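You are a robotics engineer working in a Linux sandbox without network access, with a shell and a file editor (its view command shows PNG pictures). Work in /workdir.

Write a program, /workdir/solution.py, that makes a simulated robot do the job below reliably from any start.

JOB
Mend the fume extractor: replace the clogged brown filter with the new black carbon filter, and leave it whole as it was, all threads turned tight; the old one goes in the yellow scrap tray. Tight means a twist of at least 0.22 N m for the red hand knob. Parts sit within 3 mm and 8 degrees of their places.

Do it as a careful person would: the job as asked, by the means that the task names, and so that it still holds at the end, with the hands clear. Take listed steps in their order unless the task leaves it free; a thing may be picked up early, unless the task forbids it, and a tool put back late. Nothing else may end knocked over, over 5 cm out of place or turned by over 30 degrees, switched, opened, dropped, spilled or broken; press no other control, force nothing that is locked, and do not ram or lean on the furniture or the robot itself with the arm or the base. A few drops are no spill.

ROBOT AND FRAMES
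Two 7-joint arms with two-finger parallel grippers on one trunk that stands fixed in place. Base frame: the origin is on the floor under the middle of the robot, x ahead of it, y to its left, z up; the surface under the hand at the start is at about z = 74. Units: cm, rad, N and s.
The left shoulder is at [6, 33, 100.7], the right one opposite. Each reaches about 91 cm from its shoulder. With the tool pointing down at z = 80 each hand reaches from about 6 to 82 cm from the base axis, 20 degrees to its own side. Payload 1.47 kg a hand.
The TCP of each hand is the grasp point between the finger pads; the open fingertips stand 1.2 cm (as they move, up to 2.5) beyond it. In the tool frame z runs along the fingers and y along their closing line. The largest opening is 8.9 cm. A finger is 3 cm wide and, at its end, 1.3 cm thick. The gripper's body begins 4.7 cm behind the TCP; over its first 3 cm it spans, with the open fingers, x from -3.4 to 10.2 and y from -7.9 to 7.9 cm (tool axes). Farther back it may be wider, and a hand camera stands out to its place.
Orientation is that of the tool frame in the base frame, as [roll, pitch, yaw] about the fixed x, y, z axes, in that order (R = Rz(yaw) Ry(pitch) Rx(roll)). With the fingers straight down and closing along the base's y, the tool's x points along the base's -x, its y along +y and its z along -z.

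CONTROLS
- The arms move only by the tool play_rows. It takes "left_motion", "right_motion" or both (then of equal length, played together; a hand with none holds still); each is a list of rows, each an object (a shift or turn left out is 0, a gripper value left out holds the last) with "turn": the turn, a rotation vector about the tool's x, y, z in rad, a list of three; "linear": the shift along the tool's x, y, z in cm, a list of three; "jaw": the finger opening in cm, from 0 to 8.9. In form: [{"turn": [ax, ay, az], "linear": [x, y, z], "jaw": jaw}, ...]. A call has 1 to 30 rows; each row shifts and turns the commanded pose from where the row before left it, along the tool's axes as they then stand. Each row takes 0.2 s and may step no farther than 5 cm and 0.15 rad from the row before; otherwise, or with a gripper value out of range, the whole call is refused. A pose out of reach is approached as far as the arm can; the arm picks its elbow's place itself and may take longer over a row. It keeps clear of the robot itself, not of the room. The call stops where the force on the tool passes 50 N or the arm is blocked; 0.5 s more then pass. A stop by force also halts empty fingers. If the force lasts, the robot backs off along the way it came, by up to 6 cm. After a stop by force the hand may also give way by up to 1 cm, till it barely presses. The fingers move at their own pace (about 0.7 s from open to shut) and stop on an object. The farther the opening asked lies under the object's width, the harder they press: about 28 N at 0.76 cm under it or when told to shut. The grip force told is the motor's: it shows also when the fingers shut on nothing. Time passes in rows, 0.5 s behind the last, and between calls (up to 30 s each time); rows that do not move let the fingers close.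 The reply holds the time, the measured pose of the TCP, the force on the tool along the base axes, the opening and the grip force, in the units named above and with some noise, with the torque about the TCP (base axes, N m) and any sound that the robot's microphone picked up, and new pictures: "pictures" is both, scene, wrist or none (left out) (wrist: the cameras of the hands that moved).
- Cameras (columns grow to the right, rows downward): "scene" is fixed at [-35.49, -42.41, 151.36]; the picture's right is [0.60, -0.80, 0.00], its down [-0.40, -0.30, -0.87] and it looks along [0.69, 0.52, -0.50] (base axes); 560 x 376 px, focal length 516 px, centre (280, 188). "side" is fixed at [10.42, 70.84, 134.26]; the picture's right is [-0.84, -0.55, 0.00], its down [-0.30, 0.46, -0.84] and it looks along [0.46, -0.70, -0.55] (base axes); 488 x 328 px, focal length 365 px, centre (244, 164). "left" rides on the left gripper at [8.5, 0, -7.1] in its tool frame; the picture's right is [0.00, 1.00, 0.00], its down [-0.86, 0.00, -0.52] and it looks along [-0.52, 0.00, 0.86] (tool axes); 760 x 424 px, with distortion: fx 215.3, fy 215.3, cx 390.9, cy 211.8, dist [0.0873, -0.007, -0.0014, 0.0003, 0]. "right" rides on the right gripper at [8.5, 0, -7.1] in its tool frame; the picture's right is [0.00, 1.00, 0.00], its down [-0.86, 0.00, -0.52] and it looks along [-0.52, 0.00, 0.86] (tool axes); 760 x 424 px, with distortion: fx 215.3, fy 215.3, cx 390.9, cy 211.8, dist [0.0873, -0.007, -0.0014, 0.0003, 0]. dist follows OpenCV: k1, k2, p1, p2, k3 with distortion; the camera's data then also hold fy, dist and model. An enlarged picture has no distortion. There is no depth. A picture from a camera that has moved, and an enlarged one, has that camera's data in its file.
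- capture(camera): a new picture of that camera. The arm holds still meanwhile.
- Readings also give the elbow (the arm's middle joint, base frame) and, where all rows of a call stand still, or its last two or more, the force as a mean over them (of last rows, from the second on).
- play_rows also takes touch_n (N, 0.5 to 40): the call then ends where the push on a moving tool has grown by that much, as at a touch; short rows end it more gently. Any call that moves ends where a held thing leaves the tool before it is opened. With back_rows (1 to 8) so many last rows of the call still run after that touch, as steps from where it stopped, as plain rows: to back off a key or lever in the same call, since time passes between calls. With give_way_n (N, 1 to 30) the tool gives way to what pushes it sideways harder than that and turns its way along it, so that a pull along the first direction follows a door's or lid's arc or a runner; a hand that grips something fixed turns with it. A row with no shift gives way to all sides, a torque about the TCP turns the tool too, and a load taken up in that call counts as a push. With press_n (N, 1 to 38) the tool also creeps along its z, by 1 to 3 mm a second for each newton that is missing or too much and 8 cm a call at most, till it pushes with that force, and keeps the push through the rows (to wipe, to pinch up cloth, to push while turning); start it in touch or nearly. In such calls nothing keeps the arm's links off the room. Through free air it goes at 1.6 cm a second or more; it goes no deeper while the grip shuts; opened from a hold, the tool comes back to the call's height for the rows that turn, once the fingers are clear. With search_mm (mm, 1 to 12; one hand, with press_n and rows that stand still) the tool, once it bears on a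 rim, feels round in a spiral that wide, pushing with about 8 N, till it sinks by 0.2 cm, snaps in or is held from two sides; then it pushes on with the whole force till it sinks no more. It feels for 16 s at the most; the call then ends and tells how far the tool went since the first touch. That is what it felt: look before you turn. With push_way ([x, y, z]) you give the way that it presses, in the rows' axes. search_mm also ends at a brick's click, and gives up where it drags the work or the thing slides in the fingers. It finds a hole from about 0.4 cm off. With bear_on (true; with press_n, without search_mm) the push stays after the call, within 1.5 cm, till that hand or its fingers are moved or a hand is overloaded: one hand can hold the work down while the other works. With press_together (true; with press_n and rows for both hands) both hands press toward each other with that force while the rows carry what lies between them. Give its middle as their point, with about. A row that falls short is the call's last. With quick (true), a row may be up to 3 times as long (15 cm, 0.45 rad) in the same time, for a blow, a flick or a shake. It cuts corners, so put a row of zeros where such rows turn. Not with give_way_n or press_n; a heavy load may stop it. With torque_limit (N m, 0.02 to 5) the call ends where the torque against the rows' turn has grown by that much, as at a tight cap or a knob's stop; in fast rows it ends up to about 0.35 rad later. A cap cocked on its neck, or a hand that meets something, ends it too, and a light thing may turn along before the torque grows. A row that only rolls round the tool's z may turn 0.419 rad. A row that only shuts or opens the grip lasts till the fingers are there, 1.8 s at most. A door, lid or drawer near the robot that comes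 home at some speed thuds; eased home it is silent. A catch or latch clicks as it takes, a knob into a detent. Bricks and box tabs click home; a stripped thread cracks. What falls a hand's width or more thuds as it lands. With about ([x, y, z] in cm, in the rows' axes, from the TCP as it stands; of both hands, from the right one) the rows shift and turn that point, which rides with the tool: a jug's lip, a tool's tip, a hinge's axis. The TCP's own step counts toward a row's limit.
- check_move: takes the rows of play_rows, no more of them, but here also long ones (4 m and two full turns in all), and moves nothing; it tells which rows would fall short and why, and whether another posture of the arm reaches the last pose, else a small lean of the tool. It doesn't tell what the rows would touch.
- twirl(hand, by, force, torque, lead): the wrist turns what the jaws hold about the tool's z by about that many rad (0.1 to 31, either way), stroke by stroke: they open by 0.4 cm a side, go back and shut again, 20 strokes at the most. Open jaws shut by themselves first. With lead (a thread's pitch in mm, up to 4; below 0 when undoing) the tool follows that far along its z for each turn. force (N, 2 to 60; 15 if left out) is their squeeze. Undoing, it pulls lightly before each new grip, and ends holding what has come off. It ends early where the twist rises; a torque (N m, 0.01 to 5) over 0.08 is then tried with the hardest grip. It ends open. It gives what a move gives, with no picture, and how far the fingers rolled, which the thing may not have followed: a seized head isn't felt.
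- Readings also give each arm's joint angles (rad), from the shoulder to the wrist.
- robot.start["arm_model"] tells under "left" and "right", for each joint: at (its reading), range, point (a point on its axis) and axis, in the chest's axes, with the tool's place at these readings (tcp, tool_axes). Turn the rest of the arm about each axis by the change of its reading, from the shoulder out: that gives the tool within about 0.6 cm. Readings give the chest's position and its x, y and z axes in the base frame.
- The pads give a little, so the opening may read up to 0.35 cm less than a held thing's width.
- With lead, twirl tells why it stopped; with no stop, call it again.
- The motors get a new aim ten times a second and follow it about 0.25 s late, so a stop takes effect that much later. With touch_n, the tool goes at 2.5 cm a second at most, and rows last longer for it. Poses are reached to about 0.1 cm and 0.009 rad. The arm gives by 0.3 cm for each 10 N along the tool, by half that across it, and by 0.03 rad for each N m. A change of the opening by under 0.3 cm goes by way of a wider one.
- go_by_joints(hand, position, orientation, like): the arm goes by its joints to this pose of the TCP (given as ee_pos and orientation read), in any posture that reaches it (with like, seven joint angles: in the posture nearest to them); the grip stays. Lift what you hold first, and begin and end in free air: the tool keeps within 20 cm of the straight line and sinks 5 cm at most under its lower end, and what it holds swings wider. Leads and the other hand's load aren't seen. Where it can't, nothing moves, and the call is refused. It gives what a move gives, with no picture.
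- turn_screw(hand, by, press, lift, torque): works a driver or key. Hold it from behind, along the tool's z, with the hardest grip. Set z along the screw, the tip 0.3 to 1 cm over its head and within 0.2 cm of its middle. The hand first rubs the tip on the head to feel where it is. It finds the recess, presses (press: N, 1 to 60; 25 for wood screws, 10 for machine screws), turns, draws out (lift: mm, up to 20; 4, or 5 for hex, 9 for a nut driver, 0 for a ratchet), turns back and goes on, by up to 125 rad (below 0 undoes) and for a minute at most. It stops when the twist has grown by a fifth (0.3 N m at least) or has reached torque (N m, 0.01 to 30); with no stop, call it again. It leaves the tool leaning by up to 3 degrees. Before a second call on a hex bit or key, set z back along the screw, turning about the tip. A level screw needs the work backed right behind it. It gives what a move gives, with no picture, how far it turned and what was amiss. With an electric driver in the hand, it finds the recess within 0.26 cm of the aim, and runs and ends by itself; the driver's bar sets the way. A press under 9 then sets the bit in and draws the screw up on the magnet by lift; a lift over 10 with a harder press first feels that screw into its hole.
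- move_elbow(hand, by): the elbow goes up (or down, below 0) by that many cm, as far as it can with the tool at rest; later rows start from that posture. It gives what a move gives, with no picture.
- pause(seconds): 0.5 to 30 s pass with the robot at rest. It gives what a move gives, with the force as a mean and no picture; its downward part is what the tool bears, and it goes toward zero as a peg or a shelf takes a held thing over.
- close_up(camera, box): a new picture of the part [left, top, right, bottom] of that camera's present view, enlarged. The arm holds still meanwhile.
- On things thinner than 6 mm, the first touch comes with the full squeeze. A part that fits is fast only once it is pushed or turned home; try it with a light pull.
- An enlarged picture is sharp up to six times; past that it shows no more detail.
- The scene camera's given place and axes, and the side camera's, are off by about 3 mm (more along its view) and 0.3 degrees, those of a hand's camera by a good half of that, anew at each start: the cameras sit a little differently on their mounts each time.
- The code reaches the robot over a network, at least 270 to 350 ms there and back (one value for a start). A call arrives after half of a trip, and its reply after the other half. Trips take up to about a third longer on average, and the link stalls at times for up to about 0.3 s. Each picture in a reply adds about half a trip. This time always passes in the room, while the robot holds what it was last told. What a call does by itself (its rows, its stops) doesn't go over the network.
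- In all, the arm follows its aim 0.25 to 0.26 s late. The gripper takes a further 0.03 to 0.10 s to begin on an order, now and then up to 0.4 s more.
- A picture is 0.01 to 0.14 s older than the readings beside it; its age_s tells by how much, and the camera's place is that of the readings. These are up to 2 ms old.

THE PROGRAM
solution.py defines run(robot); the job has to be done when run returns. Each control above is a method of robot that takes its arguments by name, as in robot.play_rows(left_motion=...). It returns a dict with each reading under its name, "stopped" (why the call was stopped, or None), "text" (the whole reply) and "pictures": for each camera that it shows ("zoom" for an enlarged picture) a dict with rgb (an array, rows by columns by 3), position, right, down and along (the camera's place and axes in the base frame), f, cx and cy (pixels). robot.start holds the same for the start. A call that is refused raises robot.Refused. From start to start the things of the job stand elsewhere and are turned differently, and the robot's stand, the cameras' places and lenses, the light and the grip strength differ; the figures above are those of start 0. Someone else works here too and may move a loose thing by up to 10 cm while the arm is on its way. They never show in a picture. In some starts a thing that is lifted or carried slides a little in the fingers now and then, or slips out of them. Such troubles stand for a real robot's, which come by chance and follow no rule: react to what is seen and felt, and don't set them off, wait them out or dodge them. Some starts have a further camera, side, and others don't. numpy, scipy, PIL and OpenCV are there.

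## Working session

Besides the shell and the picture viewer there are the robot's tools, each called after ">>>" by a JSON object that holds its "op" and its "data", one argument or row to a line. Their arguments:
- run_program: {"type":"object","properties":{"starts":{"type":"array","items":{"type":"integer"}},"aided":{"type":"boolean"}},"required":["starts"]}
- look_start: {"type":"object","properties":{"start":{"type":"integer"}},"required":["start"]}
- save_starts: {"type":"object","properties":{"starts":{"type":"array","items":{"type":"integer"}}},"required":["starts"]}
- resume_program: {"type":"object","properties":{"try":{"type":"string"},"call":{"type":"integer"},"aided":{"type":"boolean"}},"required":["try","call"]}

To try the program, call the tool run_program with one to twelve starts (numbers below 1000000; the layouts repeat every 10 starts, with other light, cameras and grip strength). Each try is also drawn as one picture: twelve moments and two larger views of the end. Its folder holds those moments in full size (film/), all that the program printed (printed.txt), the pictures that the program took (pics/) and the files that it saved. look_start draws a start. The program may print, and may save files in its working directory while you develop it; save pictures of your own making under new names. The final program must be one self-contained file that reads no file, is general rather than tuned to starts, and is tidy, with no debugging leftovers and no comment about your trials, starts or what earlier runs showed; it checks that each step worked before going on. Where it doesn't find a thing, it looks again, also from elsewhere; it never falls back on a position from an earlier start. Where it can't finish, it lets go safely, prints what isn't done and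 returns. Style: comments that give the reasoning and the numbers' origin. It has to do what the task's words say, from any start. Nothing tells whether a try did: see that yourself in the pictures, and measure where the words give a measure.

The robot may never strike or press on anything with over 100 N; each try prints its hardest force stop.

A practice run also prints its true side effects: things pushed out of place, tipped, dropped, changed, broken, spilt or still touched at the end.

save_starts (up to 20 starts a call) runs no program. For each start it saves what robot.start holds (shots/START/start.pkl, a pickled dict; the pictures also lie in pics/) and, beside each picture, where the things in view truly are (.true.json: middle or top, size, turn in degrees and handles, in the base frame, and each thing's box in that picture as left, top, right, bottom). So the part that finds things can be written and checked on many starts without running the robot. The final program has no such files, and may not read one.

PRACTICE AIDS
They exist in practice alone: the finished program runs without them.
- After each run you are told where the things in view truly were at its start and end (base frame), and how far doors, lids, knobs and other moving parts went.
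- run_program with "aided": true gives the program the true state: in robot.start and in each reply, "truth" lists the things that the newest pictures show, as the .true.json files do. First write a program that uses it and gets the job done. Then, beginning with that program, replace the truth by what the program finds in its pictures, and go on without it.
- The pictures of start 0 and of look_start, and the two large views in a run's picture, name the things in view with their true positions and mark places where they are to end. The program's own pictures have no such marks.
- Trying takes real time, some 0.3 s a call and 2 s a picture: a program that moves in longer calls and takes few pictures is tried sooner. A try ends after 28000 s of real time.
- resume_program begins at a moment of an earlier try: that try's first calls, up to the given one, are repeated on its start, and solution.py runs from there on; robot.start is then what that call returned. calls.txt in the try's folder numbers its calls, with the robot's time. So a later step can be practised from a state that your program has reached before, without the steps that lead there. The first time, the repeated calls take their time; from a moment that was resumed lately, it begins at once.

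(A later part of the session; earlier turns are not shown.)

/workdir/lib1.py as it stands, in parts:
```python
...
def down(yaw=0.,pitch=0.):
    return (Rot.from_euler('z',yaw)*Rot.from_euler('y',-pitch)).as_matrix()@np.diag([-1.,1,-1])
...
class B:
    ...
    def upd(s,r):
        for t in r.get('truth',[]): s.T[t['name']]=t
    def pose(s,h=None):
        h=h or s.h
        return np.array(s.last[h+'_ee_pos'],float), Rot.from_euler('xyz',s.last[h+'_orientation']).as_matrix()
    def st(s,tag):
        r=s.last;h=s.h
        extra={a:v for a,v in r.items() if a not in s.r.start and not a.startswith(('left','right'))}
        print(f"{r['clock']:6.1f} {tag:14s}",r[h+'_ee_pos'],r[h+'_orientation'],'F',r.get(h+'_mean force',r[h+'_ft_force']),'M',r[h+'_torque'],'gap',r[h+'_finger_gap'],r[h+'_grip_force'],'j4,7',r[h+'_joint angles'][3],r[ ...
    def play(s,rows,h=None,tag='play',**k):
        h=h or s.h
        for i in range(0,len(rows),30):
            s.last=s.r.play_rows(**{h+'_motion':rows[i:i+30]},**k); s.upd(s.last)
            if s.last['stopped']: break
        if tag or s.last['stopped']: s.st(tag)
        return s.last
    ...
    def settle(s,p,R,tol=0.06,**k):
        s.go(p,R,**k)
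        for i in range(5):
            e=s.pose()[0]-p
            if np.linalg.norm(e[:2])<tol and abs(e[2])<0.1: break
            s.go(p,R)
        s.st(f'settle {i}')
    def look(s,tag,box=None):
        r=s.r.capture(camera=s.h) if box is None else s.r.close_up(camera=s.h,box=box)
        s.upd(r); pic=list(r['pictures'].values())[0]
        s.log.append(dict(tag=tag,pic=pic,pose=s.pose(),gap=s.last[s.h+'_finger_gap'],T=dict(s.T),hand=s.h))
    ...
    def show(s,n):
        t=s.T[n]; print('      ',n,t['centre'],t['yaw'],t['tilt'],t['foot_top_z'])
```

>>> {"op": "run_program", "data": {
  "starts": [5,6,7,8],
  "aided": true
}}

```text
start 5: the program ran to its end; ended at 68 s after 102 calls; force stops 0; side effects: none; picture: runs/006_start5/film.png
truly, at the start (base frame, cm): black carbon filter middle [52.7, 1.2, 75.3], turned 111.0 degrees; wire guard middle [65.5, 11.0, 83.0], turned -90.0 degrees; red hand knob middle [65.5, 11.0, 85.5], turned -90.0 degrees; clogged brown filter middle [65.5, 11.0, 81.9], turned -90.0 degrees; fume scrap top [51.5, 27.5, 74.4], turned -90.0 degrees; yellow scrap tray middle [51.5, 27.5, 75.5], turned -90.0 degrees; brown probe block middle [44.7, -20.5, 75.2], turned -84.0 degrees; brown probe block middle [44.7, -25.3, 75.2], turned -90.0 degrees; white end stop middle [63.0, -23.0, 75.6], turned -90.0 degrees; brown probe block middle [44.7, -30.1, 75.2], turned -83.0 degrees; clear press plate middle [53.5, -30.0, 75.6], turned -90.0 degrees
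truly, at the end (base frame, cm): black carbon filter middle [52.7, 1.2, 75.3], turned 111.0 degrees; wire guard middle [65.5, 11.0, 83.0], turned -90.0 degrees; red hand knob middle [65.5, 11.0, 85.5], turned -90.0 degrees; clogged brown filter middle [65.5, 11.0, 81.9], turned -90.0 degrees; fume scrap top [51.5, 27.5, 74.4], turned -90.0 degrees; brown probe block middle [44.7, -20.5, 75.2], turned -84.0 degrees; brown probe block middle [44.7, -25.3, 75.2], turned -90.0 degrees; white end stop middle [63.0, -23.0, 75.6], turned -90.0 degrees; clear press plate middle [53.5, -30.0, 75.6], turned -90.0 degrees; brown probe block middle [44.7, -30.1, 75.2], turned -83.0 degrees; white end stop middle [71.2, -24.0, 75.6], turned 90.0 degrees; brown probe block middle [44.7, -34.9, 75.2], turned -96.0 degrees; brown probe block middle [44.7, -39.7, 75.2], turned -89.0 degrees; leaflet middle [85.2, 5.3, 87.3], turned -96.0 degrees
m and 0.0 rad; no clear posture reaches the last pose from here) ['left hand would fall short']
left 92 70  ok ok ok XX XX XX XX XX XX
  26.6 play           [65.5, 11.01, 95.03] [-3.14, -0.002, -2.941] F [0.1, 0.6, -0.4] M [0.01, -0.01, -0.02] gap 8.88 0.0 j4,7 1.223 -2.251 
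[2.901, -0.826, -2.135, 1.223, -0.675, 1.431, -2.251] [29.66, 34.44, 118.74]
  29.0 play           [65.93, 3.59, 95.1] [-3.14, 0.002, -2.941] F [-0.6, -0.1, 0.1] M [0.03, 0.03, 0.0] gap 8.88 0.2 j4,7 0.915 -2.079 
[3.067, -1.208, -1.607, 0.915, -1.258, 1.759, -2.079] [33.8, 29.96, 110.75] .88
right_grip_force: 0.1
right_joint angles: [0.759, -0.998, -0.595, 2.14, -0.515, 1.869, -2.899]
right_elbow: [-8.12, -50.28, 120.34]
left joints allow a turn about the tool's z of: [0.873, -5.061]
chest position: [-0.0, 0.01, 100.69]
chest axes: [[1.0, 0.0, 0.0], [0.0, 1.0, 0.0], [0.0, 0.0, 1.0]]
  31.2 play           [65.99, 3.69, 95.1] [-3.14, 0.002, -2.941] F [0.16, 0.0, 0.11] M [-0.01, 0.01, -0.02] gap 8.88 0.0 j4,7 0.915 -2.08 
right [1.21, 0.103, -0.757, 1.855, 0.068, 1.216, -2.512] [11.55, -28.02, 129.54]
35 35 every row is in reach ['every row is in reach']
35 -30 every row is in reach ['every row is in reach']
right 92 35  ok ok ok ok ok ok ok ok ok
right 92 45  ok ok ok ok ok ok ok ok XX
right 92 55  ok ok ok ok ok ok ok XX XX
65 -5 every row is in reach ['every row is in reach']
right 92 65  ok ok ok ok ok XX XX XX XX
70 -30 right hand would fall short: row 1 (row 1: the arm is stretched; short by 22.4 cm and 0.0 rad; no clear posture reaches the last pose from here) ['right hand would fall short']
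right 92 70  ok ok ok XX XX XX XX XX XX
  60.7 play           [65.44, -10.98, 95.15] [3.136, 0.0, 2.943] F [-0.2, -0.2, -0.2] M [0.0, 0.02, -0.02] gap 8.88 0.1 j4,7 1.255 -2.808 
[0.787, 0.686, -0.67, 1.255, 0.421, 1.337, -2.808] [23.58, -19.91, 120.86]
  62.6 play           [66.32, 1.73, 94.96] [3.14, -0.002, 2.942] F [0.8, 0.2, 0.1] M [0.0, 0.01, -0.02] gap 8.88 0.0 j4,7 0.368 -2.508 
[0.614, 1.134, -0.518, 0.368, 0.471, 1.682, -2.508] [30.92, -18.65, 108.79] 5, 108.79]
right hand out of reach, approached as far as the arm can: row 4 (row 4: the arm is stretched; short by 1.1 cm and 0.0 rad)
right joints allow a turn about the tool's z of: [5.585, -0.524]
chest position: [-0.0, 0.01, 100.69]
chest axes: [[1.0, 0.0, 0.0], [0.0, 1.0, 0.0], [0.0, 0.0, 1.0]]
  65.1 play           [66.34, 1.74, 94.95] [3.138, -0.002, 2.942] F [0.06, -0.01, 0.0] M [0.02, 0.0, -0.01] gap 8.88 0.1 j4,7 0.36 -2.506

start 6: the program ran to its end; ended at 61 s after 102 calls; force stops 0; side effects: none; picture: runs/006_start6/film.png
truly, at the start (base frame, cm): black carbon filter middle [42.8, -2.3, 75.3], turned 72.0 degrees; wire guard middle [55.5, 6.0, 83.0], turned -90.0 degrees; red hand knob middle [55.5, 6.0, 85.5], turned -90.0 degrees; clogged brown filter middle [55.5, 6.0, 81.9], turned -90.0 degrees; fume scrap top [41.5, 22.5, 74.4], turned -90.0 degrees; brown probe block middle [34.7, -25.5, 75.2], turned -84.0 degrees; brown probe block middle [34.7, -30.3, 75.2], turned -90.0 degrees; yellow scrap tray middle [41.5, 22.5, 75.5], turned -90.0 degrees; white end stop middle [53.0, -28.0, 75.6], turned -90.0 degrees; clear press plate middle [43.5, -35.0, 75.6], turned -90.0 degrees; brown probe block middle [34.7, -35.1, 75.2], turned -83.0 degrees; white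 end stop middle [61.2, -29.0, 75.6], turned 90.0 degrees; brown probe block middle [34.7, -39.9, 75.2], turned -96.0 degrees
truly, at the end (base frame, cm): black carbon filter middle [42.8, -2.3, 75.3], turned 72.0 degrees; wire guard middle [55.5, 6.0, 83.0], turned -90.0 degrees; red hand knob middle [55.5, 6.0, 85.5], turned -90.0 degrees; clogged brown filter middle [55.5, 6.0, 81.9], turned -90.0 degrees; fume scrap top [41.5, 22.5, 74.4], turned -90.0 degrees; white end stop middle [53.0, -28.0, 75.6], turned -90.0 degrees; white end stop middle [61.2, -29.0, 75.6], turned 90.0 degrees; brown probe block middle [34.7, -25.5, 75.2], turned -84.0 degrees; clear press plate middle [43.5, -35.0, 75.6], turned -90.0 degrees; brown probe block middle [34.7, -30.3, 75.2], turned -90.0 degrees; leaflet middle [78.2, 5.1, 87.3], turned -89.0 degrees; brown probe block middle [34.7, -35.1, 75.2], turned -83.0 degrees; brown probe block middle [34.7, -39.9, 75.2], turned -96.0 degrees; yellow scrap tray middle [41.5, 22.5, 75.5], turned -90.0 degrees
y 22.0 cm and 0.0 rad; no clear posture reaches the last pose from here) ['left hand would fall short']
left 92 70  ok ok ok XX XX XX XX XX XX
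  22.7 play           [65.56, 10.95, 95.23] [-3.135, 0.002, -2.941] F [-0.8, -0.2, 0.3] M [0.01, 0.01, 0.01] gap 8.89 0.2 j4,7 1.251 -2.784 
[0.744, 0.668, -0.6, 1.251, 0.375, 1.325, -2.784] [23.47, 20.51, 120.78]
  25.5 play           [66.6, -1.46, 94.76] [-3.14, 0.001, -2.941] F [0.4, 0.1, 0.4] M [-0.01, 0.04, -0.02] gap 8.89 0.0 j4,7 0.34 -2.494 
[0.59, 1.145, -0.44, 0.34, 0.401, 1.682, -2.494] [31.06, 18.98, 108.27] : 8.89
right_grip_force: 0.0
right_joint angles: [0.833, -1.045, -0.606, 2.14, -0.55, 1.906, -2.841]
right_elbow: [-7.6, -52.32, 119.33]
left joints allow a turn about the tool's z of: [0.524, -5.585]
chest position: [0.02, 0.0, 100.69]
chest axes: [[1.0, 0.0, 0.0], [0.0, 1.0, 0.0], [0.0, 0.0, 1.0]]
  26.9 play           [66.59, -1.48, 94.74] [-3.14, 0.0, -2.941] F [0.18, 0.19, 0.14] M [0.02, 0.02, 0.01] gap 8.89 0.1 j4,7 0.34 -2.494 
right [1.211, 0.112, -0.761, 1.848, 0.077, 1.213, -2.513] [11.92, -27.71, 129.44]
35 35 every row is in reach ['every row is in reach']
35 -30 every row is in reach ['every row is in reach']
right 92 35  ok ok ok ok ok ok ok ok ok
right 92 45  ok ok ok ok ok ok ok ok XX
right 92 55  ok ok ok ok ok ok ok XX XX
65 -5 every row is in reach ['every row is in reach']
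right 92 65  ok ok ok ok ok XX XX XX XX
70 -30 right hand would fall short: row 1 (row 1: the arm is stretched; short by 22.1 cm and 0.0 rad; no clear posture reaches the last pose from here) ['right hand would fall short']
right 92 70  ok ok ok XX XX XX XX XX XX
  54.4 play           [65.12, -11.22, 94.93] [3.141, -0.003, 2.942] F [-0.5, 0.3, -0.8] M [0.03, 0.01, -0.04] gap 8.89 0.0 j4,7 1.272 -2.824 
[0.815, 0.689, -0.71, 1.272, 0.442, 1.339, -2.824] [23.47, -19.71, 120.71]
  56.4 play           [66.34, 1.65, 95.08] [-3.14, 0.0, 2.943] F [0.0, -0.1, 0.0] M [0.02, 0.03, 0.01] gap 8.89 0.2 j4,7 0.389 -2.512 
[0.621, 1.122, -0.518, 0.389, 0.464, 1.676, -2.512] [30.6, -18.68, 109.25] 68, 109.25]
right hand out of reach, approached as far as the arm can: row 4 (row 4: the arm is stretched; short by 1.5 cm and 0.0 rad)
right joints allow a turn about the tool's z of: [5.585, -0.524]
chest position: [0.02, 0.0, 100.69]
chest axes: [[1.0, 0.0, 0.0], [0.0, 1.0, 0.0], [0.0, 0.0, 1.0]]
  58.6 play           [66.34, 1.64, 95.08] [-3.14, 0.0, 2.943] F [0.09, 0.01, 0.13] M [0.0, 0.01, -0.01] gap 8.89 0.1 j4,7 0.389 -2.512

start 7: the program ran to its end; ended at 61 s after 102 calls; force stops 0; side effects: none; picture: runs/006_start7/film.png
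truly, at the start (base frame, cm): black carbon filter middle [45.7, -9.6, 75.3], turned 133.0 degrees; wire guard middle [60.5, -4.0, 83.0], turned -90.0 degrees; red hand knob middle [60.5, -4.0, 85.5], turned -90.0 degrees; clogged brown filter middle [60.5, -4.0, 81.9], turned -90.0 degrees; fume scrap top [46.5, 12.5, 74.4], turned -90.0 degrees; yellow scrap tray middle [46.5, 12.5, 75.5], turned -90.0 degrees; brown probe block middle [39.7, -35.5, 75.2], turned -84.0 degrees; brown probe block middle [39.7, -40.3, 75.2], turned -90.0 degrees; white end stop middle [58.0, -38.0, 75.6], turned -90.0 degrees; clear press plate middle [48.5, -45.0, 75.6], turned -90.0 degrees; brown probe block middle [39.7, -45.1, 75.2], turned -83.0 degrees; white end stop middle [66.2, -39.0, 75.6], turned 90.0 degrees
truly, at the end (base frame, cm): black carbon filter middle [45.7, -9.6, 75.3], turned 133.0 degrees; wire guard middle [60.5, -4.0, 83.0], turned -90.0 degrees; red hand knob middle [60.5, -4.0, 85.5], turned -90.0 degrees; clogged brown filter middle [60.5, -4.0, 81.9], turned -90.0 degrees; fume scrap top [46.5, 12.5, 74.4], turned -90.0 degrees; yellow scrap tray middle [46.5, 12.5, 75.5], turned -90.0 degrees; brown probe block middle [39.7, -35.5, 75.2], turned -84.0 degrees; white end stop middle [58.0, -38.0, 75.6], turned -90.0 degrees; leaflet middle [87.3, -5.1, 87.3], turned -78.0 degrees; brown probe block middle [39.7, -40.3, 75.2], turned -90.0 degrees; white end stop middle [66.2, -39.0, 75.6], turned 90.0 degrees
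 22.2 cm and 0.0 rad; no clear posture reaches the last pose from here) ['left hand would fall short']
left 92 70  ok ok ok XX XX XX XX XX XX
  23.1 play           [65.48, 10.84, 95.09] [3.14, 0.002, -2.941] F [-0.3, 0.1, -0.3] M [0.03, 0.0, 0.05] gap 8.91 0.0 j4,7 1.23 -2.896 
[0.92, 0.789, -0.932, 1.23, 0.614, 1.405, -2.896] [23.46, 17.34, 118.59]
  25.7 play           [66.29, -1.72, 94.8] [3.138, 0.0, -2.939] F [-0.8, -0.2, 0.4] M [0.01, -0.02, -0.02] gap 8.91 0.1 j4,7 0.358 -2.531 
[0.642, 1.159, -0.717, 0.358, 0.651, 1.707, -2.531] [30.55, 18.72, 109.03] 9
right_grip_force: 0.1
right_joint angles: [0.976, -1.126, -0.621, 2.121, -0.611, 1.983, -2.738]
right_elbow: [-5.42, -55.22, 117.09]
left joints allow a turn about the tool's z of: [0.524, -5.585]
chest position: [-0.02, -0.0, 100.69]
chest axes: [[1.0, 0.0, 0.0], [0.0, 1.0, 0.0], [0.0, 0.0, 1.0]]
  27.3 play           [66.29, -1.71, 94.83] [3.138, 0.0, -2.939] F [-0.38, 0.0, -0.13] M [-0.02, 0.03, 0.02] gap 8.91 0.0 j4,7 0.358 -2.531 
right [1.56, 0.157, -1.145, 1.861, 0.152, 1.222, -2.578] [11.05, -26.41, 129.32]
35 35 every row is in reach ['every row is in reach']
35 -30 every row is in reach ['every row is in reach']
right 92 35  ok ok ok ok ok ok ok ok ok
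right 92 45  ok ok ok ok ok ok ok ok XX
right 92 55  ok ok ok ok ok ok ok XX XX
65 -5 every row is in reach ['every row is in reach']
right 92 65  ok ok ok ok ok XX XX XX XX
70 -30 right hand would fall short: row 1 (row 1: the arm is stretched; short by 22.5 cm and 0.0 rad; no clear posture reaches the last pose from here) ['right hand would fall short']
right 92 70  ok ok ok XX XX XX XX XX XX
  54.4 play           [65.56, -11.1, 95.06] [-3.14, 0.0, 2.941] F [-0.6, 0.4, -0.3] M [0.02, 0.02, -0.01] gap 8.89 0.0 j4,7 1.234 -2.871 
[0.878, 0.756, -0.852, 1.234, 0.552, 1.384, -2.871] [23.65, -18.38, 119.74]
  56.4 play           [66.33, 1.8, 95.04] [3.135, -0.002, 2.938] F [0.2, -0.8, -0.3] M [-0.01, 0.05, 0.03] gap 8.89 0.1 j4,7 0.389 -2.532 
[0.648, 1.136, -0.677, 0.389, 0.616, 1.689, -2.532] [30.73, -18.44, 109.21] , 109.21]
right hand out of reach, approached as far as the arm can: row 4 (row 4: the arm is stretched; short by 1.2 cm and 0.0 rad)
right joints allow a turn about the tool's z of: [5.585, -0.524]
chest position: [-0.02, -0.0, 100.69]
chest axes: [[1.0, 0.0, 0.0], [0.0, 1.0, 0.0], [0.0, 0.0, 1.0]]
  58.5 play           [66.43, 1.8, 95.05] [3.133, 0.0, 2.938] F [0.12, 0.03, 0.06] M [0.0, 0.03, 0.0] gap 8.89 0.0 j4,7 0.387 -2.532

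start 8: the program ran to its end; ended at 66 s after 102 calls; force stops 0; side effects: none; picture: runs/006_start8/film.png
truly, at the start (base frame, cm): black carbon filter middle [43.0, -20.6, 75.3], turned 82.0 degrees; wire guard middle [60.5, -9.0, 83.0], turned -90.0 degrees; red hand knob middle [60.5, -9.0, 85.5], turned -90.0 degrees; clogged brown filter middle [60.5, -9.0, 81.9], turned -90.0 degrees; fume scrap top [46.5, 7.5, 74.4], turned -90.0 degrees; yellow scrap tray middle [46.5, 7.5, 75.5], turned -90.0 degrees
truly, at the end (base frame, cm): black carbon filter middle [43.0, -20.6, 75.3], turned 82.0 degrees; wire guard middle [60.5, -9.0, 83.0], turned -90.0 degrees; red hand knob middle [60.5, -9.0, 85.5], turned -90.0 degrees; clogged brown filter middle [60.5, -9.0, 81.9], turned -90.0 degrees; fume scrap top [46.5, 7.5, 74.4], turned -90.0 degrees; yellow scrap tray middle [46.5, 7.5, 75.5], turned -90.0 degrees; leaflet middle [79.8, -17.8, 87.3], turned -89.0 degrees; brown probe block middle [39.7, -40.5, 75.2], turned -84.0 degrees
 no clear posture reaches the last pose from here) ['left hand would fall short']
left 92 70  ok ok ok XX XX XX XX XX XX
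  25.0 play           [65.57, 10.91, 95.04] [-3.136, 0.002, -2.938] F [0.7, -0.3, 0.9] M [0.03, 0.0, -0.02] gap 8.91 0.4 j4,7 1.258 -2.477 
[0.129, 0.62, 0.335, 1.258, -0.197, 1.292, -2.477] [26.46, 28.7, 121.63]
  26.8 play           [66.39, -1.64, 94.82] [3.136, 0.002, -2.941] F [0.2, -0.8, 0.2] M [-0.01, 0.0, -0.01] gap 8.91 0.1 j4,7 0.382 -2.367 
[0.464, 1.115, 0.297, 0.382, -0.272, 1.662, -2.367] [30.7, 18.68, 109.27] t_grip_force: 0.0
right_joint angles: [0.885, -1.068, -0.618, 2.128, -0.574, 1.93, -2.81]
right_elbow: [-6.57, -53.14, 118.65]
left joints allow a turn about the tool's z of: [0.698, -5.585]
chest position: [-0.02, -0.01, 100.71]
chest axes: [[1.0, -0.0001, 0.0], [0.0001, 1.0, 0.0], [0.0, 0.0, 1.0]]
  28.3 play           [66.34, -1.69, 94.8] [3.136, 0.0, -2.943] F [-0.05, -0.34, -0.21] M [0.03, -0.06, 0.02] gap 8.91 0.1 j4,7 0.386 -2.367 
right [1.332, 0.098, -0.885, 1.868, 0.08, 1.213, -2.519] [11.44, -28.12, 129.67]
35 35 every row is in reach ['every row is in reach']
35 -30 every row is in reach ['every row is in reach']
right 92 35  ok ok ok ok ok ok ok ok ok
right 92 45  ok ok ok ok ok ok ok ok XX
right 92 55  ok ok ok ok ok ok ok XX XX
65 -5 every row is in reach ['every row is in reach']
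right 92 65  ok ok ok ok ok XX XX XX XX
70 -30 right hand would fall short: row 1 (row 1: the arm is stretched; short by 22.4 cm and 0.0 rad; no clear posture reaches the last pose from here) ['right hand would fall short']
right 92 70  ok ok ok XX XX XX XX XX XX
  58.8 play           [65.4, -10.82, 94.91] [-3.141, 0.002, 2.939] F [0.1, -0.5, 0.3] M [-0.02, -0.02, -0.01] gap 8.86 0.0 j4,7 1.253 -2.827 
[0.833, 0.712, -0.745, 1.253, 0.471, 1.347, -2.827] [23.44, -19.0, 120.38]
  60.6 play           [66.16, 1.92, 94.93] [-3.142, -0.002, 2.948] F [-0.5, 1.4, -0.7] M [-0.03, -0.03, -0.01] gap 8.86 0.0 j4,7 0.379 -2.524 
[0.634, 1.136, -0.593, 0.379, 0.538, 1.688, -2.524] [30.68, -18.88, 109.14] 4]
right hand out of reach, approached as far as the arm can: row 4 (row 4: the arm is stretched; short by 1.2 cm and 0.0 rad)
right joints allow a turn about the tool's z of: [5.585, -0.524]
chest position: [-0.02, 0.01, 100.71]
chest axes: [[1.0, 0.0, 0.0], [0.0, 1.0, -0.0001], [0.0, 0.0001, 1.0]]
  62.9 play           [66.23, 1.82, 94.92] [-3.142, -0.003, 2.948] F [-0.19, -0.03, 0.1] M [0.01, -0.01, -0.03] gap 8.86 0.0 j4,7 0.384 -2.525
```

```bash
cd /workdir; ls -la --time-style=full-iso runs/006*/{solution.py,printed.txt}; cut -c1-420 runs/006_start5/printed.txt
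```

```text
-rw-r--r-- 1 agent agent 3300 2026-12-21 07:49:36.765974970 +0000 runs/006_start5/printed.txt
-rw-r--r-- 1 agent agent 4201 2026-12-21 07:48:12.332332879 +0000 runs/006_start5/solution.py
-rw-r--r-- 1 agent agent 2976 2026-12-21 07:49:33.917974872 +0000 runs/006_start6/printed.txt
-rw-r--r-- 1 agent agent 4201 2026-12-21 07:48:12.712699420 +0000 runs/006_start6/solution.py
-rw-r--r-- 1 agent agent 2977 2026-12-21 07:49:31.453974787 +0000 runs/006_start7/printed.txt
-rw-r--r-- 1 agent agent 4201 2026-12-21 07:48:11.726505115 +0000 runs/006_start7/solution.py
-rw-r--r-- 1 agent agent 2997 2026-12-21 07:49:34.550905194 +0000 runs/006_start8/printed.txt
-rw-r--r-- 1 agent agent 4201 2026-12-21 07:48:11.267252973 +0000 runs/006_start8/solution.py
left [2.36, -0.314, -1.73, 1.852, -0.33, 1.257, -2.215] [16.59, 36.52, 128.09]
35 35 every row is in reach ['every row is in reach']
35 -30 left hand would fall short: row 1 (row 1: joint 1 at its end (1 is at the shoulder); short by 20.4 cm and 0.0 rad; another posture of the arm reaches the last pose) ['left hand would fall short']
left 92 35  ok ok ok ok ok ok XX XX XX
left 92 45  ok ok ok ok ok ok XX XX XX
left 92 55  ok ok ok ok ok XX XX XX XX
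65 -5 left hand would fall short: row 1 (row 1: joint 1 at its end (1 is at the shoulder); short by 5.5 cm and 0.0 rad; another posture of the arm reaches the last pose) ['left hand would fall short']
left 92 65  ok ok ok XX XX XX XX XX XX
70 -30 left hand would fall short: row 1 (row 1: joint 1 at its end (1 is at the shoulder); short by 29.8 cm and 0.0 rad; no clear posture reaches the last pose from here) ['left hand would fall short']
left 92 70  ok ok ok XX XX XX XX XX XX
  26.6 play           [65.5, 11.01, 95.03] [-3.14, -0.002, -2.941] F [0.1, 0.6, -0.4] M [0.01, -0.01, -0.02] gap 8.88 0.0 j4,7 1.223 -2.251 
[2.901, -0.826, -2.135, 1.223, -0.675, 1.431, -2.251] [29.66, 34.44, 118.74]
  29.0 play           [65.93, 3.59, 95.1] [-3.14, 0.002, -2.941] F [-0.6, -0.1, 0.1] M [0.03, 0.03, 0.0] gap 8.88 0.2 j4,7 0.915 -2.079 
[3.067, -1.208, -1.607, 0.915, -1.258, 1.759, -2.079] [33.8, 29.96, 110.75] .88
right_grip_force: 0.1
right_joint angles: [0.759, -0.998, -0.595, 2.14, -0.515, 1.869, -2.899]
right_elbow: [-8.12, -50.28, 120.34]
left joints allow a turn about the tool's z of: [0.873, -5.061]
chest position: [-0.0, 0.01, 100.69]
chest axes: [[1.0, 0.0, 0.0], [0.0, 1.0, 0.0], [0.0, 0.0, 1.0]]
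  31.2 play           [65.99, 3.69, 95.1] [-3.14, 0.002, -2.941] F [0.16, 0.0, 0.11] M [-0.01, 0.01, -0.02] gap 8.88 0.0 j4,7 0.915 -2.08 
right [1.21, 0.103, -0.757, 1.855, 0.068, 1.216, -2.512] [11.55, -28.02, 129.54]
35 35 every row is in reach ['every row is in reach']
35 -30 every row is in reach ['every row is in reach']
right 92 35  ok ok ok ok ok ok ok ok ok
right 92 45  ok ok ok ok ok ok ok ok XX
right 92 55  ok ok ok ok ok ok ok XX XX
65 -5 every row is in reach ['every row is in reach']
right 92 65  ok ok ok ok ok XX XX XX XX
70 -30 right hand would fall short: row 1 (row 1: the arm is stretched; short by 22.4 cm and 0.0 rad; no clear posture reaches the last pose from here) ['right hand would fall short']
right 92 70  ok ok ok XX XX XX XX XX XX
  60.7 play           [65.44, -10.98, 95.15] [3.136, 0.0, 2.943] F [-0.2, -0.2, -0.2] M [0.0, 0.02, -0.02] gap 8.88 0.1 j4,7 1.255 -2.808 
[0.787, 0.686, -0.67, 1.255, 0.421, 1.337, -2.808] [23.58, -19.91, 120.86]
  62.6 play           [66.32, 1.73, 94.96] [3.14, -0.002, 2.942] F [0.8, 0.2, 0.1] M [0.0, 0.01, -0.02] gap 8.88 0.0 j4,7 0.368 -2.508 
[0.614, 1.134, -0.518, 0.368, 0.471, 1.682, -2.508] [30.92, -18.65, 108.79] 5, 108.79]
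right hand out of reach, approached as far as the arm can: row 4 (row 4: the arm is stretched; short by 1.1 cm and 0.0 rad)
right joints allow a turn about the tool's z of: [5.585, -0.524]
chest position: [-0.0, 0.01, 100.69]
chest axes: [[1.0, 0.0, 0.0], [0.0, 1.0, 0.0], [0.0, 0.0, 1.0]]
  65.1 play           [66.34, 1.74, 94.95] [3.138, -0.002, 2.942] F [0.06, -0.01, 0.0] M [0.02, 0.0, -0.01] gap 8.88 0.1 j4,7 0.36 -2.506 
```

```bash
cd /workdir; cat > showlog.py <<'E'
import sys,pickle,cv2,numpy as np
L=pickle.load(open(sys.argv[1],'rb')); cols=int(sys.argv[2]); sc=float(sys.argv[3])
if len(sys.argv)==4:
    print([(i,e['tag']) for i,e in enumerate(L)]); sys.exit()
ims=[]
for i in map(int,sys.argv[4:]):
    im=cv2.resize(L[i]['pic']['rgb'][...,::-1].copy(),None,fx=sc,fy=sc,interpolation=cv2.INTER_AREA)
    cv2.putText(im,f"{i} {L[i]['tag']}",(3,12),0,0.45,(0,255,255),1); ims.append(im)
h=max(i.shape[0] for i in ims); w=max(i.shape[1] for i in ims)
M=np.zeros((h*((len(ims)+cols-1)//cols),w*cols,3),np.uint8)
for k,i in enumerate(ims):
    r,c=divmod(k,cols); M[r*h:r*h+i.shape[0],c*w:c*w+i.shape[1]]=i
cv2.imwrite('m.png',M)
E
python3 showlog.py runs/005_start4/log.pkl 1 1
```

```text
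[(0, 'over0'), (1, 'cal'), (2, 'cal'), (3, 'cal'), (4, 'cal'), (5, 'cal'), (6, 'cal'), (7, 'cal'), (8, 'knob_seated_held'), (9, 'held red hand knob'), (10, 'carry red hand knob'), (11, 'put red hand knob'), (12, 'pre wire guard'), (13, 'high wire guard'), (14, 'above wire guard'), (15, 'grip wire guard'), (16, 'held wire guard'), (17, 'carry wire guard'), (18, 'put wire guard'), (19, 'pre clogged brown filter'), (20, 'high clogged brown filter'), (21, 'above clogged brown filter'), (22, 'grip clogged brown filter'), (23, 'held clogged brown filter'), (24, 'carry clogged brown filter'), (25, 'put clogged brown filter'), (26, 'bare'), (27, 'over1'), (28, 'pre black carbon filter'), (29, 'high black carbon filter'), (30, 'above black carbon filter'), (31, 'grip black carbon filter'), (32, 'held black carbon filter'), (33, 'hover black carbon filter'), (34, 'hoverfull black carbon filter'), (35, 'low black carbon filter'), (36, 'pre wire guard'), (37, 'high wire guard'), (38, 'above wire guard'), (39, 'grip wire guard'), (40, 'held wire guard'), (41, 'hover wire guard'), (42, 'hoverfull wire guard'), (43, 'low wire guard'), (44, 'pre red hand knob'), (45, 'high red hand knob'), (46, 'above red hand knob'), (47, 'grip red hand knob'), (48, 'held red hand knob'), (49, 'hover red hand knob'), (50, 'hoverfull red hand knob'), (51, 'low red hand knob'), (52, 'screw'), (53, 'screw'), (54, 'screw'), (55, 'end'), (56, 'over2')]
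```

```bash
cd /workdir; python3 showlog.py runs/005_start4/log.pkl 2 0.9 27 26 38 41 33 49
```

```text
(no output)
```

View /workdir/m.png

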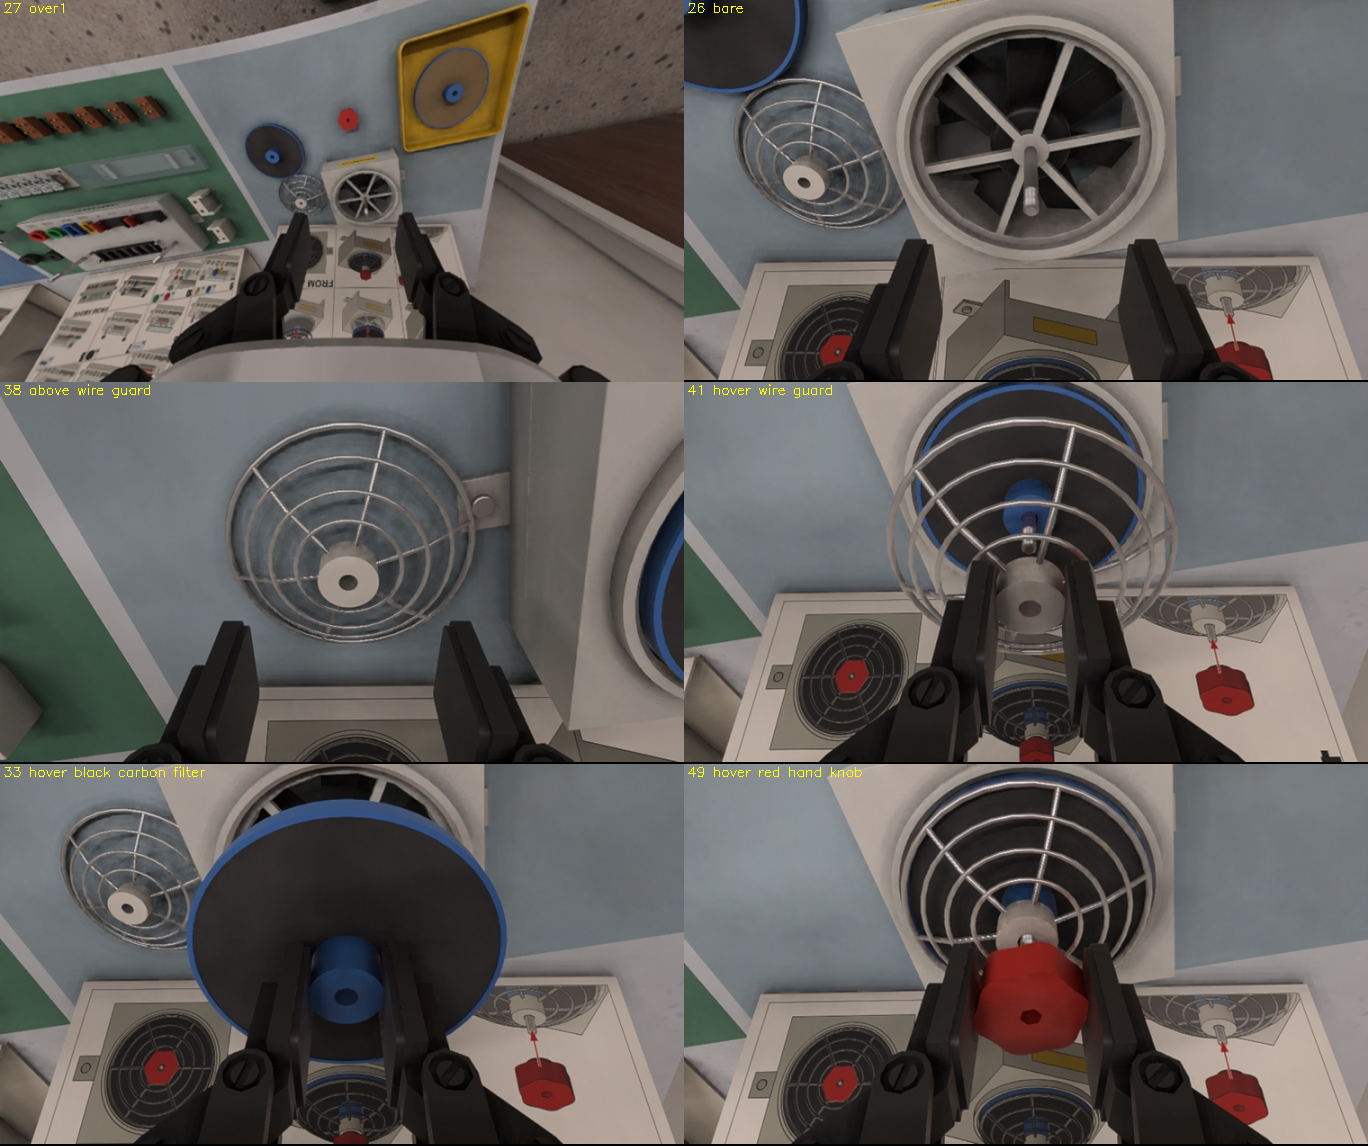

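```bash
cd /workdir; cat > rect.py <<'E'
import numpy as np,cv2,pickle,sys
def project(pic,P):
    d=P-pic['position']; x=d@pic['right']; y=d@pic['down']; z=d@pic['along']
    z=np.maximum(z,1e-3); x=x/z;y=y/z
    if 'dist' in pic:
        k1,k2,p1,p2,k3=pic['dist']; r2=x*x+y*y; g=1+k1*r2+k2*r2**2+k3*r2**3
        x,y=x*g+2*p1*x*y+p2*(r2+2*x*x), y*g+p1*(r2+2*y*y)+2*p2*x*y
    return np.stack([pic['f']*x+pic['cx'],pic.get('fy',pic['f'])*y+pic['cy']],-1)
def rect(pic,c,half,z,res):
    xs=c[0]+np.arange(half[0],-half[0],-res); ys=c[1]+np.arange(half[1],-half[1],-res)
    X,Y=np.meshgrid(xs,ys,indexing='ij'); uv=project(pic,np.stack([X,Y,X*0+z],-1)).astype(np.float32)
    return cv2.remap(pic['rgb'],uv[...,0]-.5,uv[...,1]-.5,cv2.INTER_LINEAR)
if __name__=='__main__':
    L=pickle.load(open('runs/005_start4/log.pkl','rb'))
    out=[]
    for i in (0,27):
        im=rect(L[i]['pic'],(65.5-5,-4),(25,35),74,0.1)[...,::-1].copy()
        for k in range(-30,31,10): cv2.line(im,(350-k*10,0),(350-k*10,499),(0,0,255),1)
        for k in range(-20,21,10): cv2.line(im,(0,200-k*10),(699,200-k*10),(0,0,255),1)
        out.append(im)
    cv2.imwrite('m.png',np.hstack(out))
E
python3 rect.py
```

```text
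(no output)
```

View /workdir/m.png

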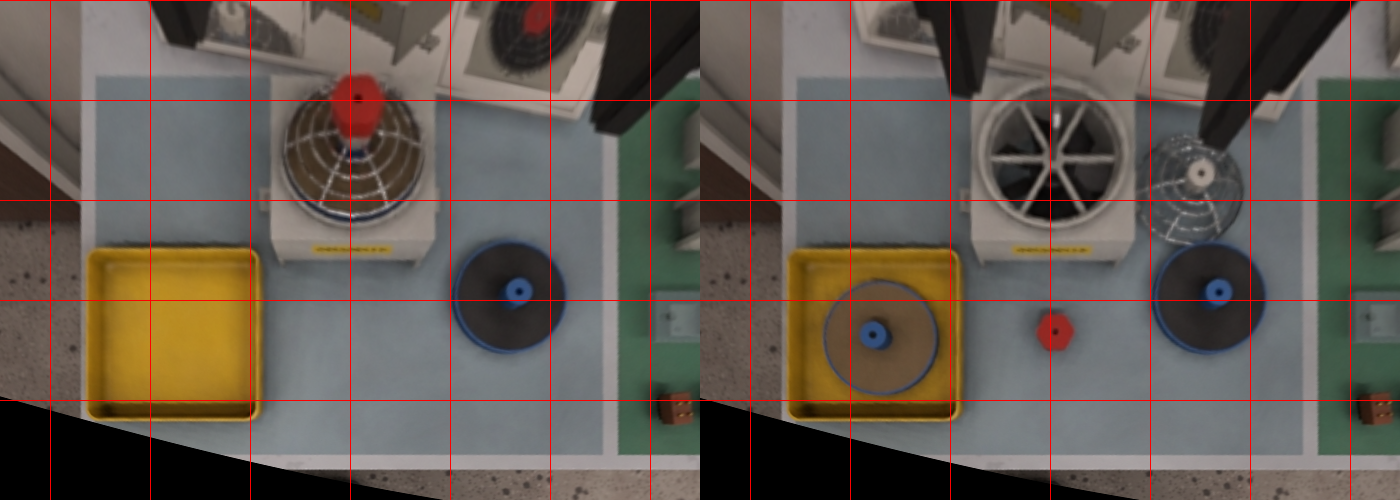

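```bash
cd /workdir; cat lib1.py > aided2.py; cat >> aided2.py <<'E'
import sys
ZB=[270,110,510,310]
HB=[250,130,530,350]
class Lost(Exception): pass
def run(robot):
    b=B(robot); out=sys.stdout; sys.stdout=open('trace.txt','w')
    try: job(b,robot)
    except Exception as e: print('EXC',repr(e)); print('EXC',repr(e),file=out)
    finally:
        for e in b.log: e['pic']['rgb']=cv2.imencode('.png',e['pic']['rgb'])[1]
        pickle.dump(b.log,open('log.pkl','wb')); sys.stdout.close(); sys.stdout=out
def job(b,robot):
    S=b.c(K)[:2]
    b.h=h='left' if S[1]>1 else 'right'; sg=1 if h=='left' else -1
    b.go([30,-sg*45,112],h='right' if h=='left' else 'left')
    R=down(sg*0.3)
    P=lambda xy,z:np.array([xy[0],xy[1],z])
    def overview(tag):
        b.go(P(b.pose()[0],100)); b.go(P(S+[-10,-4],104),R); b.look(tag); print(b.last[h+'_joint angles'])
    b.last=robot.go_by_joints(hand=h,position=list(P(S+[-10,-4],106)),orientation=list(Rot.from_matrix(R).as_euler('xyz')),like=[0.5,0.3,0,1.7,0,1.2,-2.3]); b.st('joints'); print(b.last[h+'_joint angles'])
    overview('over0')
    for yaw in (0.3,1.8,3.3):
        b.go(P(S,92.5),down(sg*yaw),tag='cal'); b.look('cal',ZB)
    b.go(P(S+[0,sg*4],93),down(sg*1.8)@Rot.from_euler('y',0.0).as_matrix(),tag='cal'); b.look('cal',[230,60,550,330])
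    b.go(P(S+[-4,0],92.5),down(sg*.3,0.35),tag='cal'); b.look('cal',ZB)
    b.go(P(S,98),R,tag='cal'); b.look('cal',ZB)
    b.settle(P(S,87.3),R,jaw=6)
    b.play([{'jaw':0}])
    b.look('knob_seated_held',HB)
    for i in range(5):
        b.last=robot.twirl(hand=h,by=-31,force=30,lead=-1.0); b.upd(b.last); b.st('undo')
        if b.last[h+'_grip_force']>5: break
    def spot(rad,others):
        best=None
        for x in np.arange(-23+rad,10-rad):
            for y in np.arange(-23+rad,7-rad):
                q=S+[x,y]
                if np.linalg.norm(q-[6,sg*33])>69: continue
                d=[np.linalg.norm(np.maximum(np.abs([x,y])-[7,9.2],0))]+[np.linalg.norm(q-b.c(n)[:2])-r for n,r in others]
                sc=min(min(d)-rad,3)-0.01*np.hypot(x,y)
                if best is None or sc>best[0]: best=(sc,q)
        return best[1]
    def check():
        if b.last[h+'_finger_gap']<1 or 'left the' in (b.last['stopped'] or '') :
            print('LOST',[l for l in b.last['text'].split('\n') if not l.startswith(('left_','right_','chest'))]); raise Lost()
    def go(*a,**k):
        try: b.go(*a,**k)
        except SystemError:
            b.play([{}]*4); check(); raise
        check()
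    def lower(z,n=3,tag='lower'):
        p,Rc=b.pose()
        return go(P(p,z),step=0.3,touch_n=n,tag=tag)
    def put(name,xy,ztcp):
        go(P(b.pose()[0],max(b.pose()[0][2],90)),R)
        go(P(xy,b.pose()[0][2]),R,tag='carry'); b.look('carry '+name); b.show(name)
        go(P(xy,ztcp+1.0),R,tag='down'); lower(ztcp-0.5)
        b.play([{'jaw':5.5}],tag='open'); b.go(P(xy,ztcp+5),R); b.look('put '+name,ZB); b.show(name)
        b.go(P(xy,93),R)
    def pick(name,tip,lift):
        b.go(P(b.pose()[0],93),R)
        b.go(P(b.c(name),93),R); b.look('high '+name); b.show(name)
        top=b.T[name]['foot_top_z'][1]
        b.go(P(b.c(name),top+6),R,jaw=5.5); b.look('above '+name,ZB); b.show(name)
        xy=b.c(name)[:2]; b.go(P(xy,top+6),R)
        b.settle(P(xy,top-tip+2.5),R); b.look('open '+name,HB); b.show(name)
        b.play([{'jaw':0}],tag='grip'); check()
        go(P(xy,top-tip+2.5+lift),R,step=1,tag='lift'); b.look('held '+name,HB); b.show(name)
    def fit(name,tip,h_,seat):
        z=86.2+h_-tip+2.5
        go(P(b.pose()[0],z),R,tag='up'); go(P(S,z),R); b.settle(P(S,z),R); check(); b.look('hover '+name,HB); b.show(name)
        if b.T[name]['tilt']<8:
            b.settle(b.pose()[0]+P(S-b.c(name)[:2],0),R)
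        lower(seat+h_-tip+2.5-0.4); b.look('low '+name,HB); b.show(name)
    def retry(name,first,again):
        for i in range(3):
            try: return (first if i==0 else again)()
            except Lost:
                b.last=robot.pause(seconds=2); b.play([{'jaw':5.5}]); b.look('lost '+name); overview('lostover '+name); b.show(name)
                b.go(P(b.c(name),95),R); b.look('lostabove '+name); b.look('lostzoom '+name,ZB)
                if b.T[name]['tilt']>12: raise ValueError('tilted')
    def k1():
        go(P(b.pose()[0],90),step=1,tag='lift'); go(P(S,90),R); b.look('held '+K,HB); b.show(K)
        put(K,spot(2.5,[(N,5.5)]),74+90-b.T[K]['foot_top_z'][0])
    retry(K,k1,lambda:None)
    def g1(): pick(G,0.85,5); put(G,spot(6,[(N,5.5),(K,2)]),74+2.95-0.85+2.5)
    retry(G,g1,g1)
    def o1(): pick(O,1.3,6); put(O,b.c(Y)[:2],74.4+2.6-1.3+2.5)
    retry(O,o1,o1)
    b.go(P(S,91),R); b.look('bare',ZB)
    overview('over1')
    def n2(): pick(N,1.3,2); fit(N,1.3,2.6,80.6); b.play([{'jaw':5.5}],tag='open'); b.go(P(S,91),R); b.look('seated '+N,ZB); b.show(N)
    retry(N,n2,n2)
    def g2(): pick(G,0.85,2); fit(G,0.85,2.95,81.55); b.play([{'jaw':5.5}],tag='open'); b.go(P(S,91),R); b.look('seated '+G,ZB); b.show(G)
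    retry(G,g2,g2)
    def k2(): pick(K,1.7,2); fit(K,1.7,2.0,85.0)
    retry(K,k2,k2)
    for i in range(5):
        b.last=robot.twirl(hand=h,by=31,force=30,lead=1.0,torque=0.35); b.upd(b.last); b.st('do'); b.look('screw',HB); b.show(K); b.show(G)
        if b.last['stopped']: break
    b.go(P(S,93)); b.go(P(S,93),R); b.look('end',ZB); overview('over2')
E
cp aided2.py solution.py; df -h . | tail -1
```

```text
/dev/vda        252G  1.7G   80G   3% /
```

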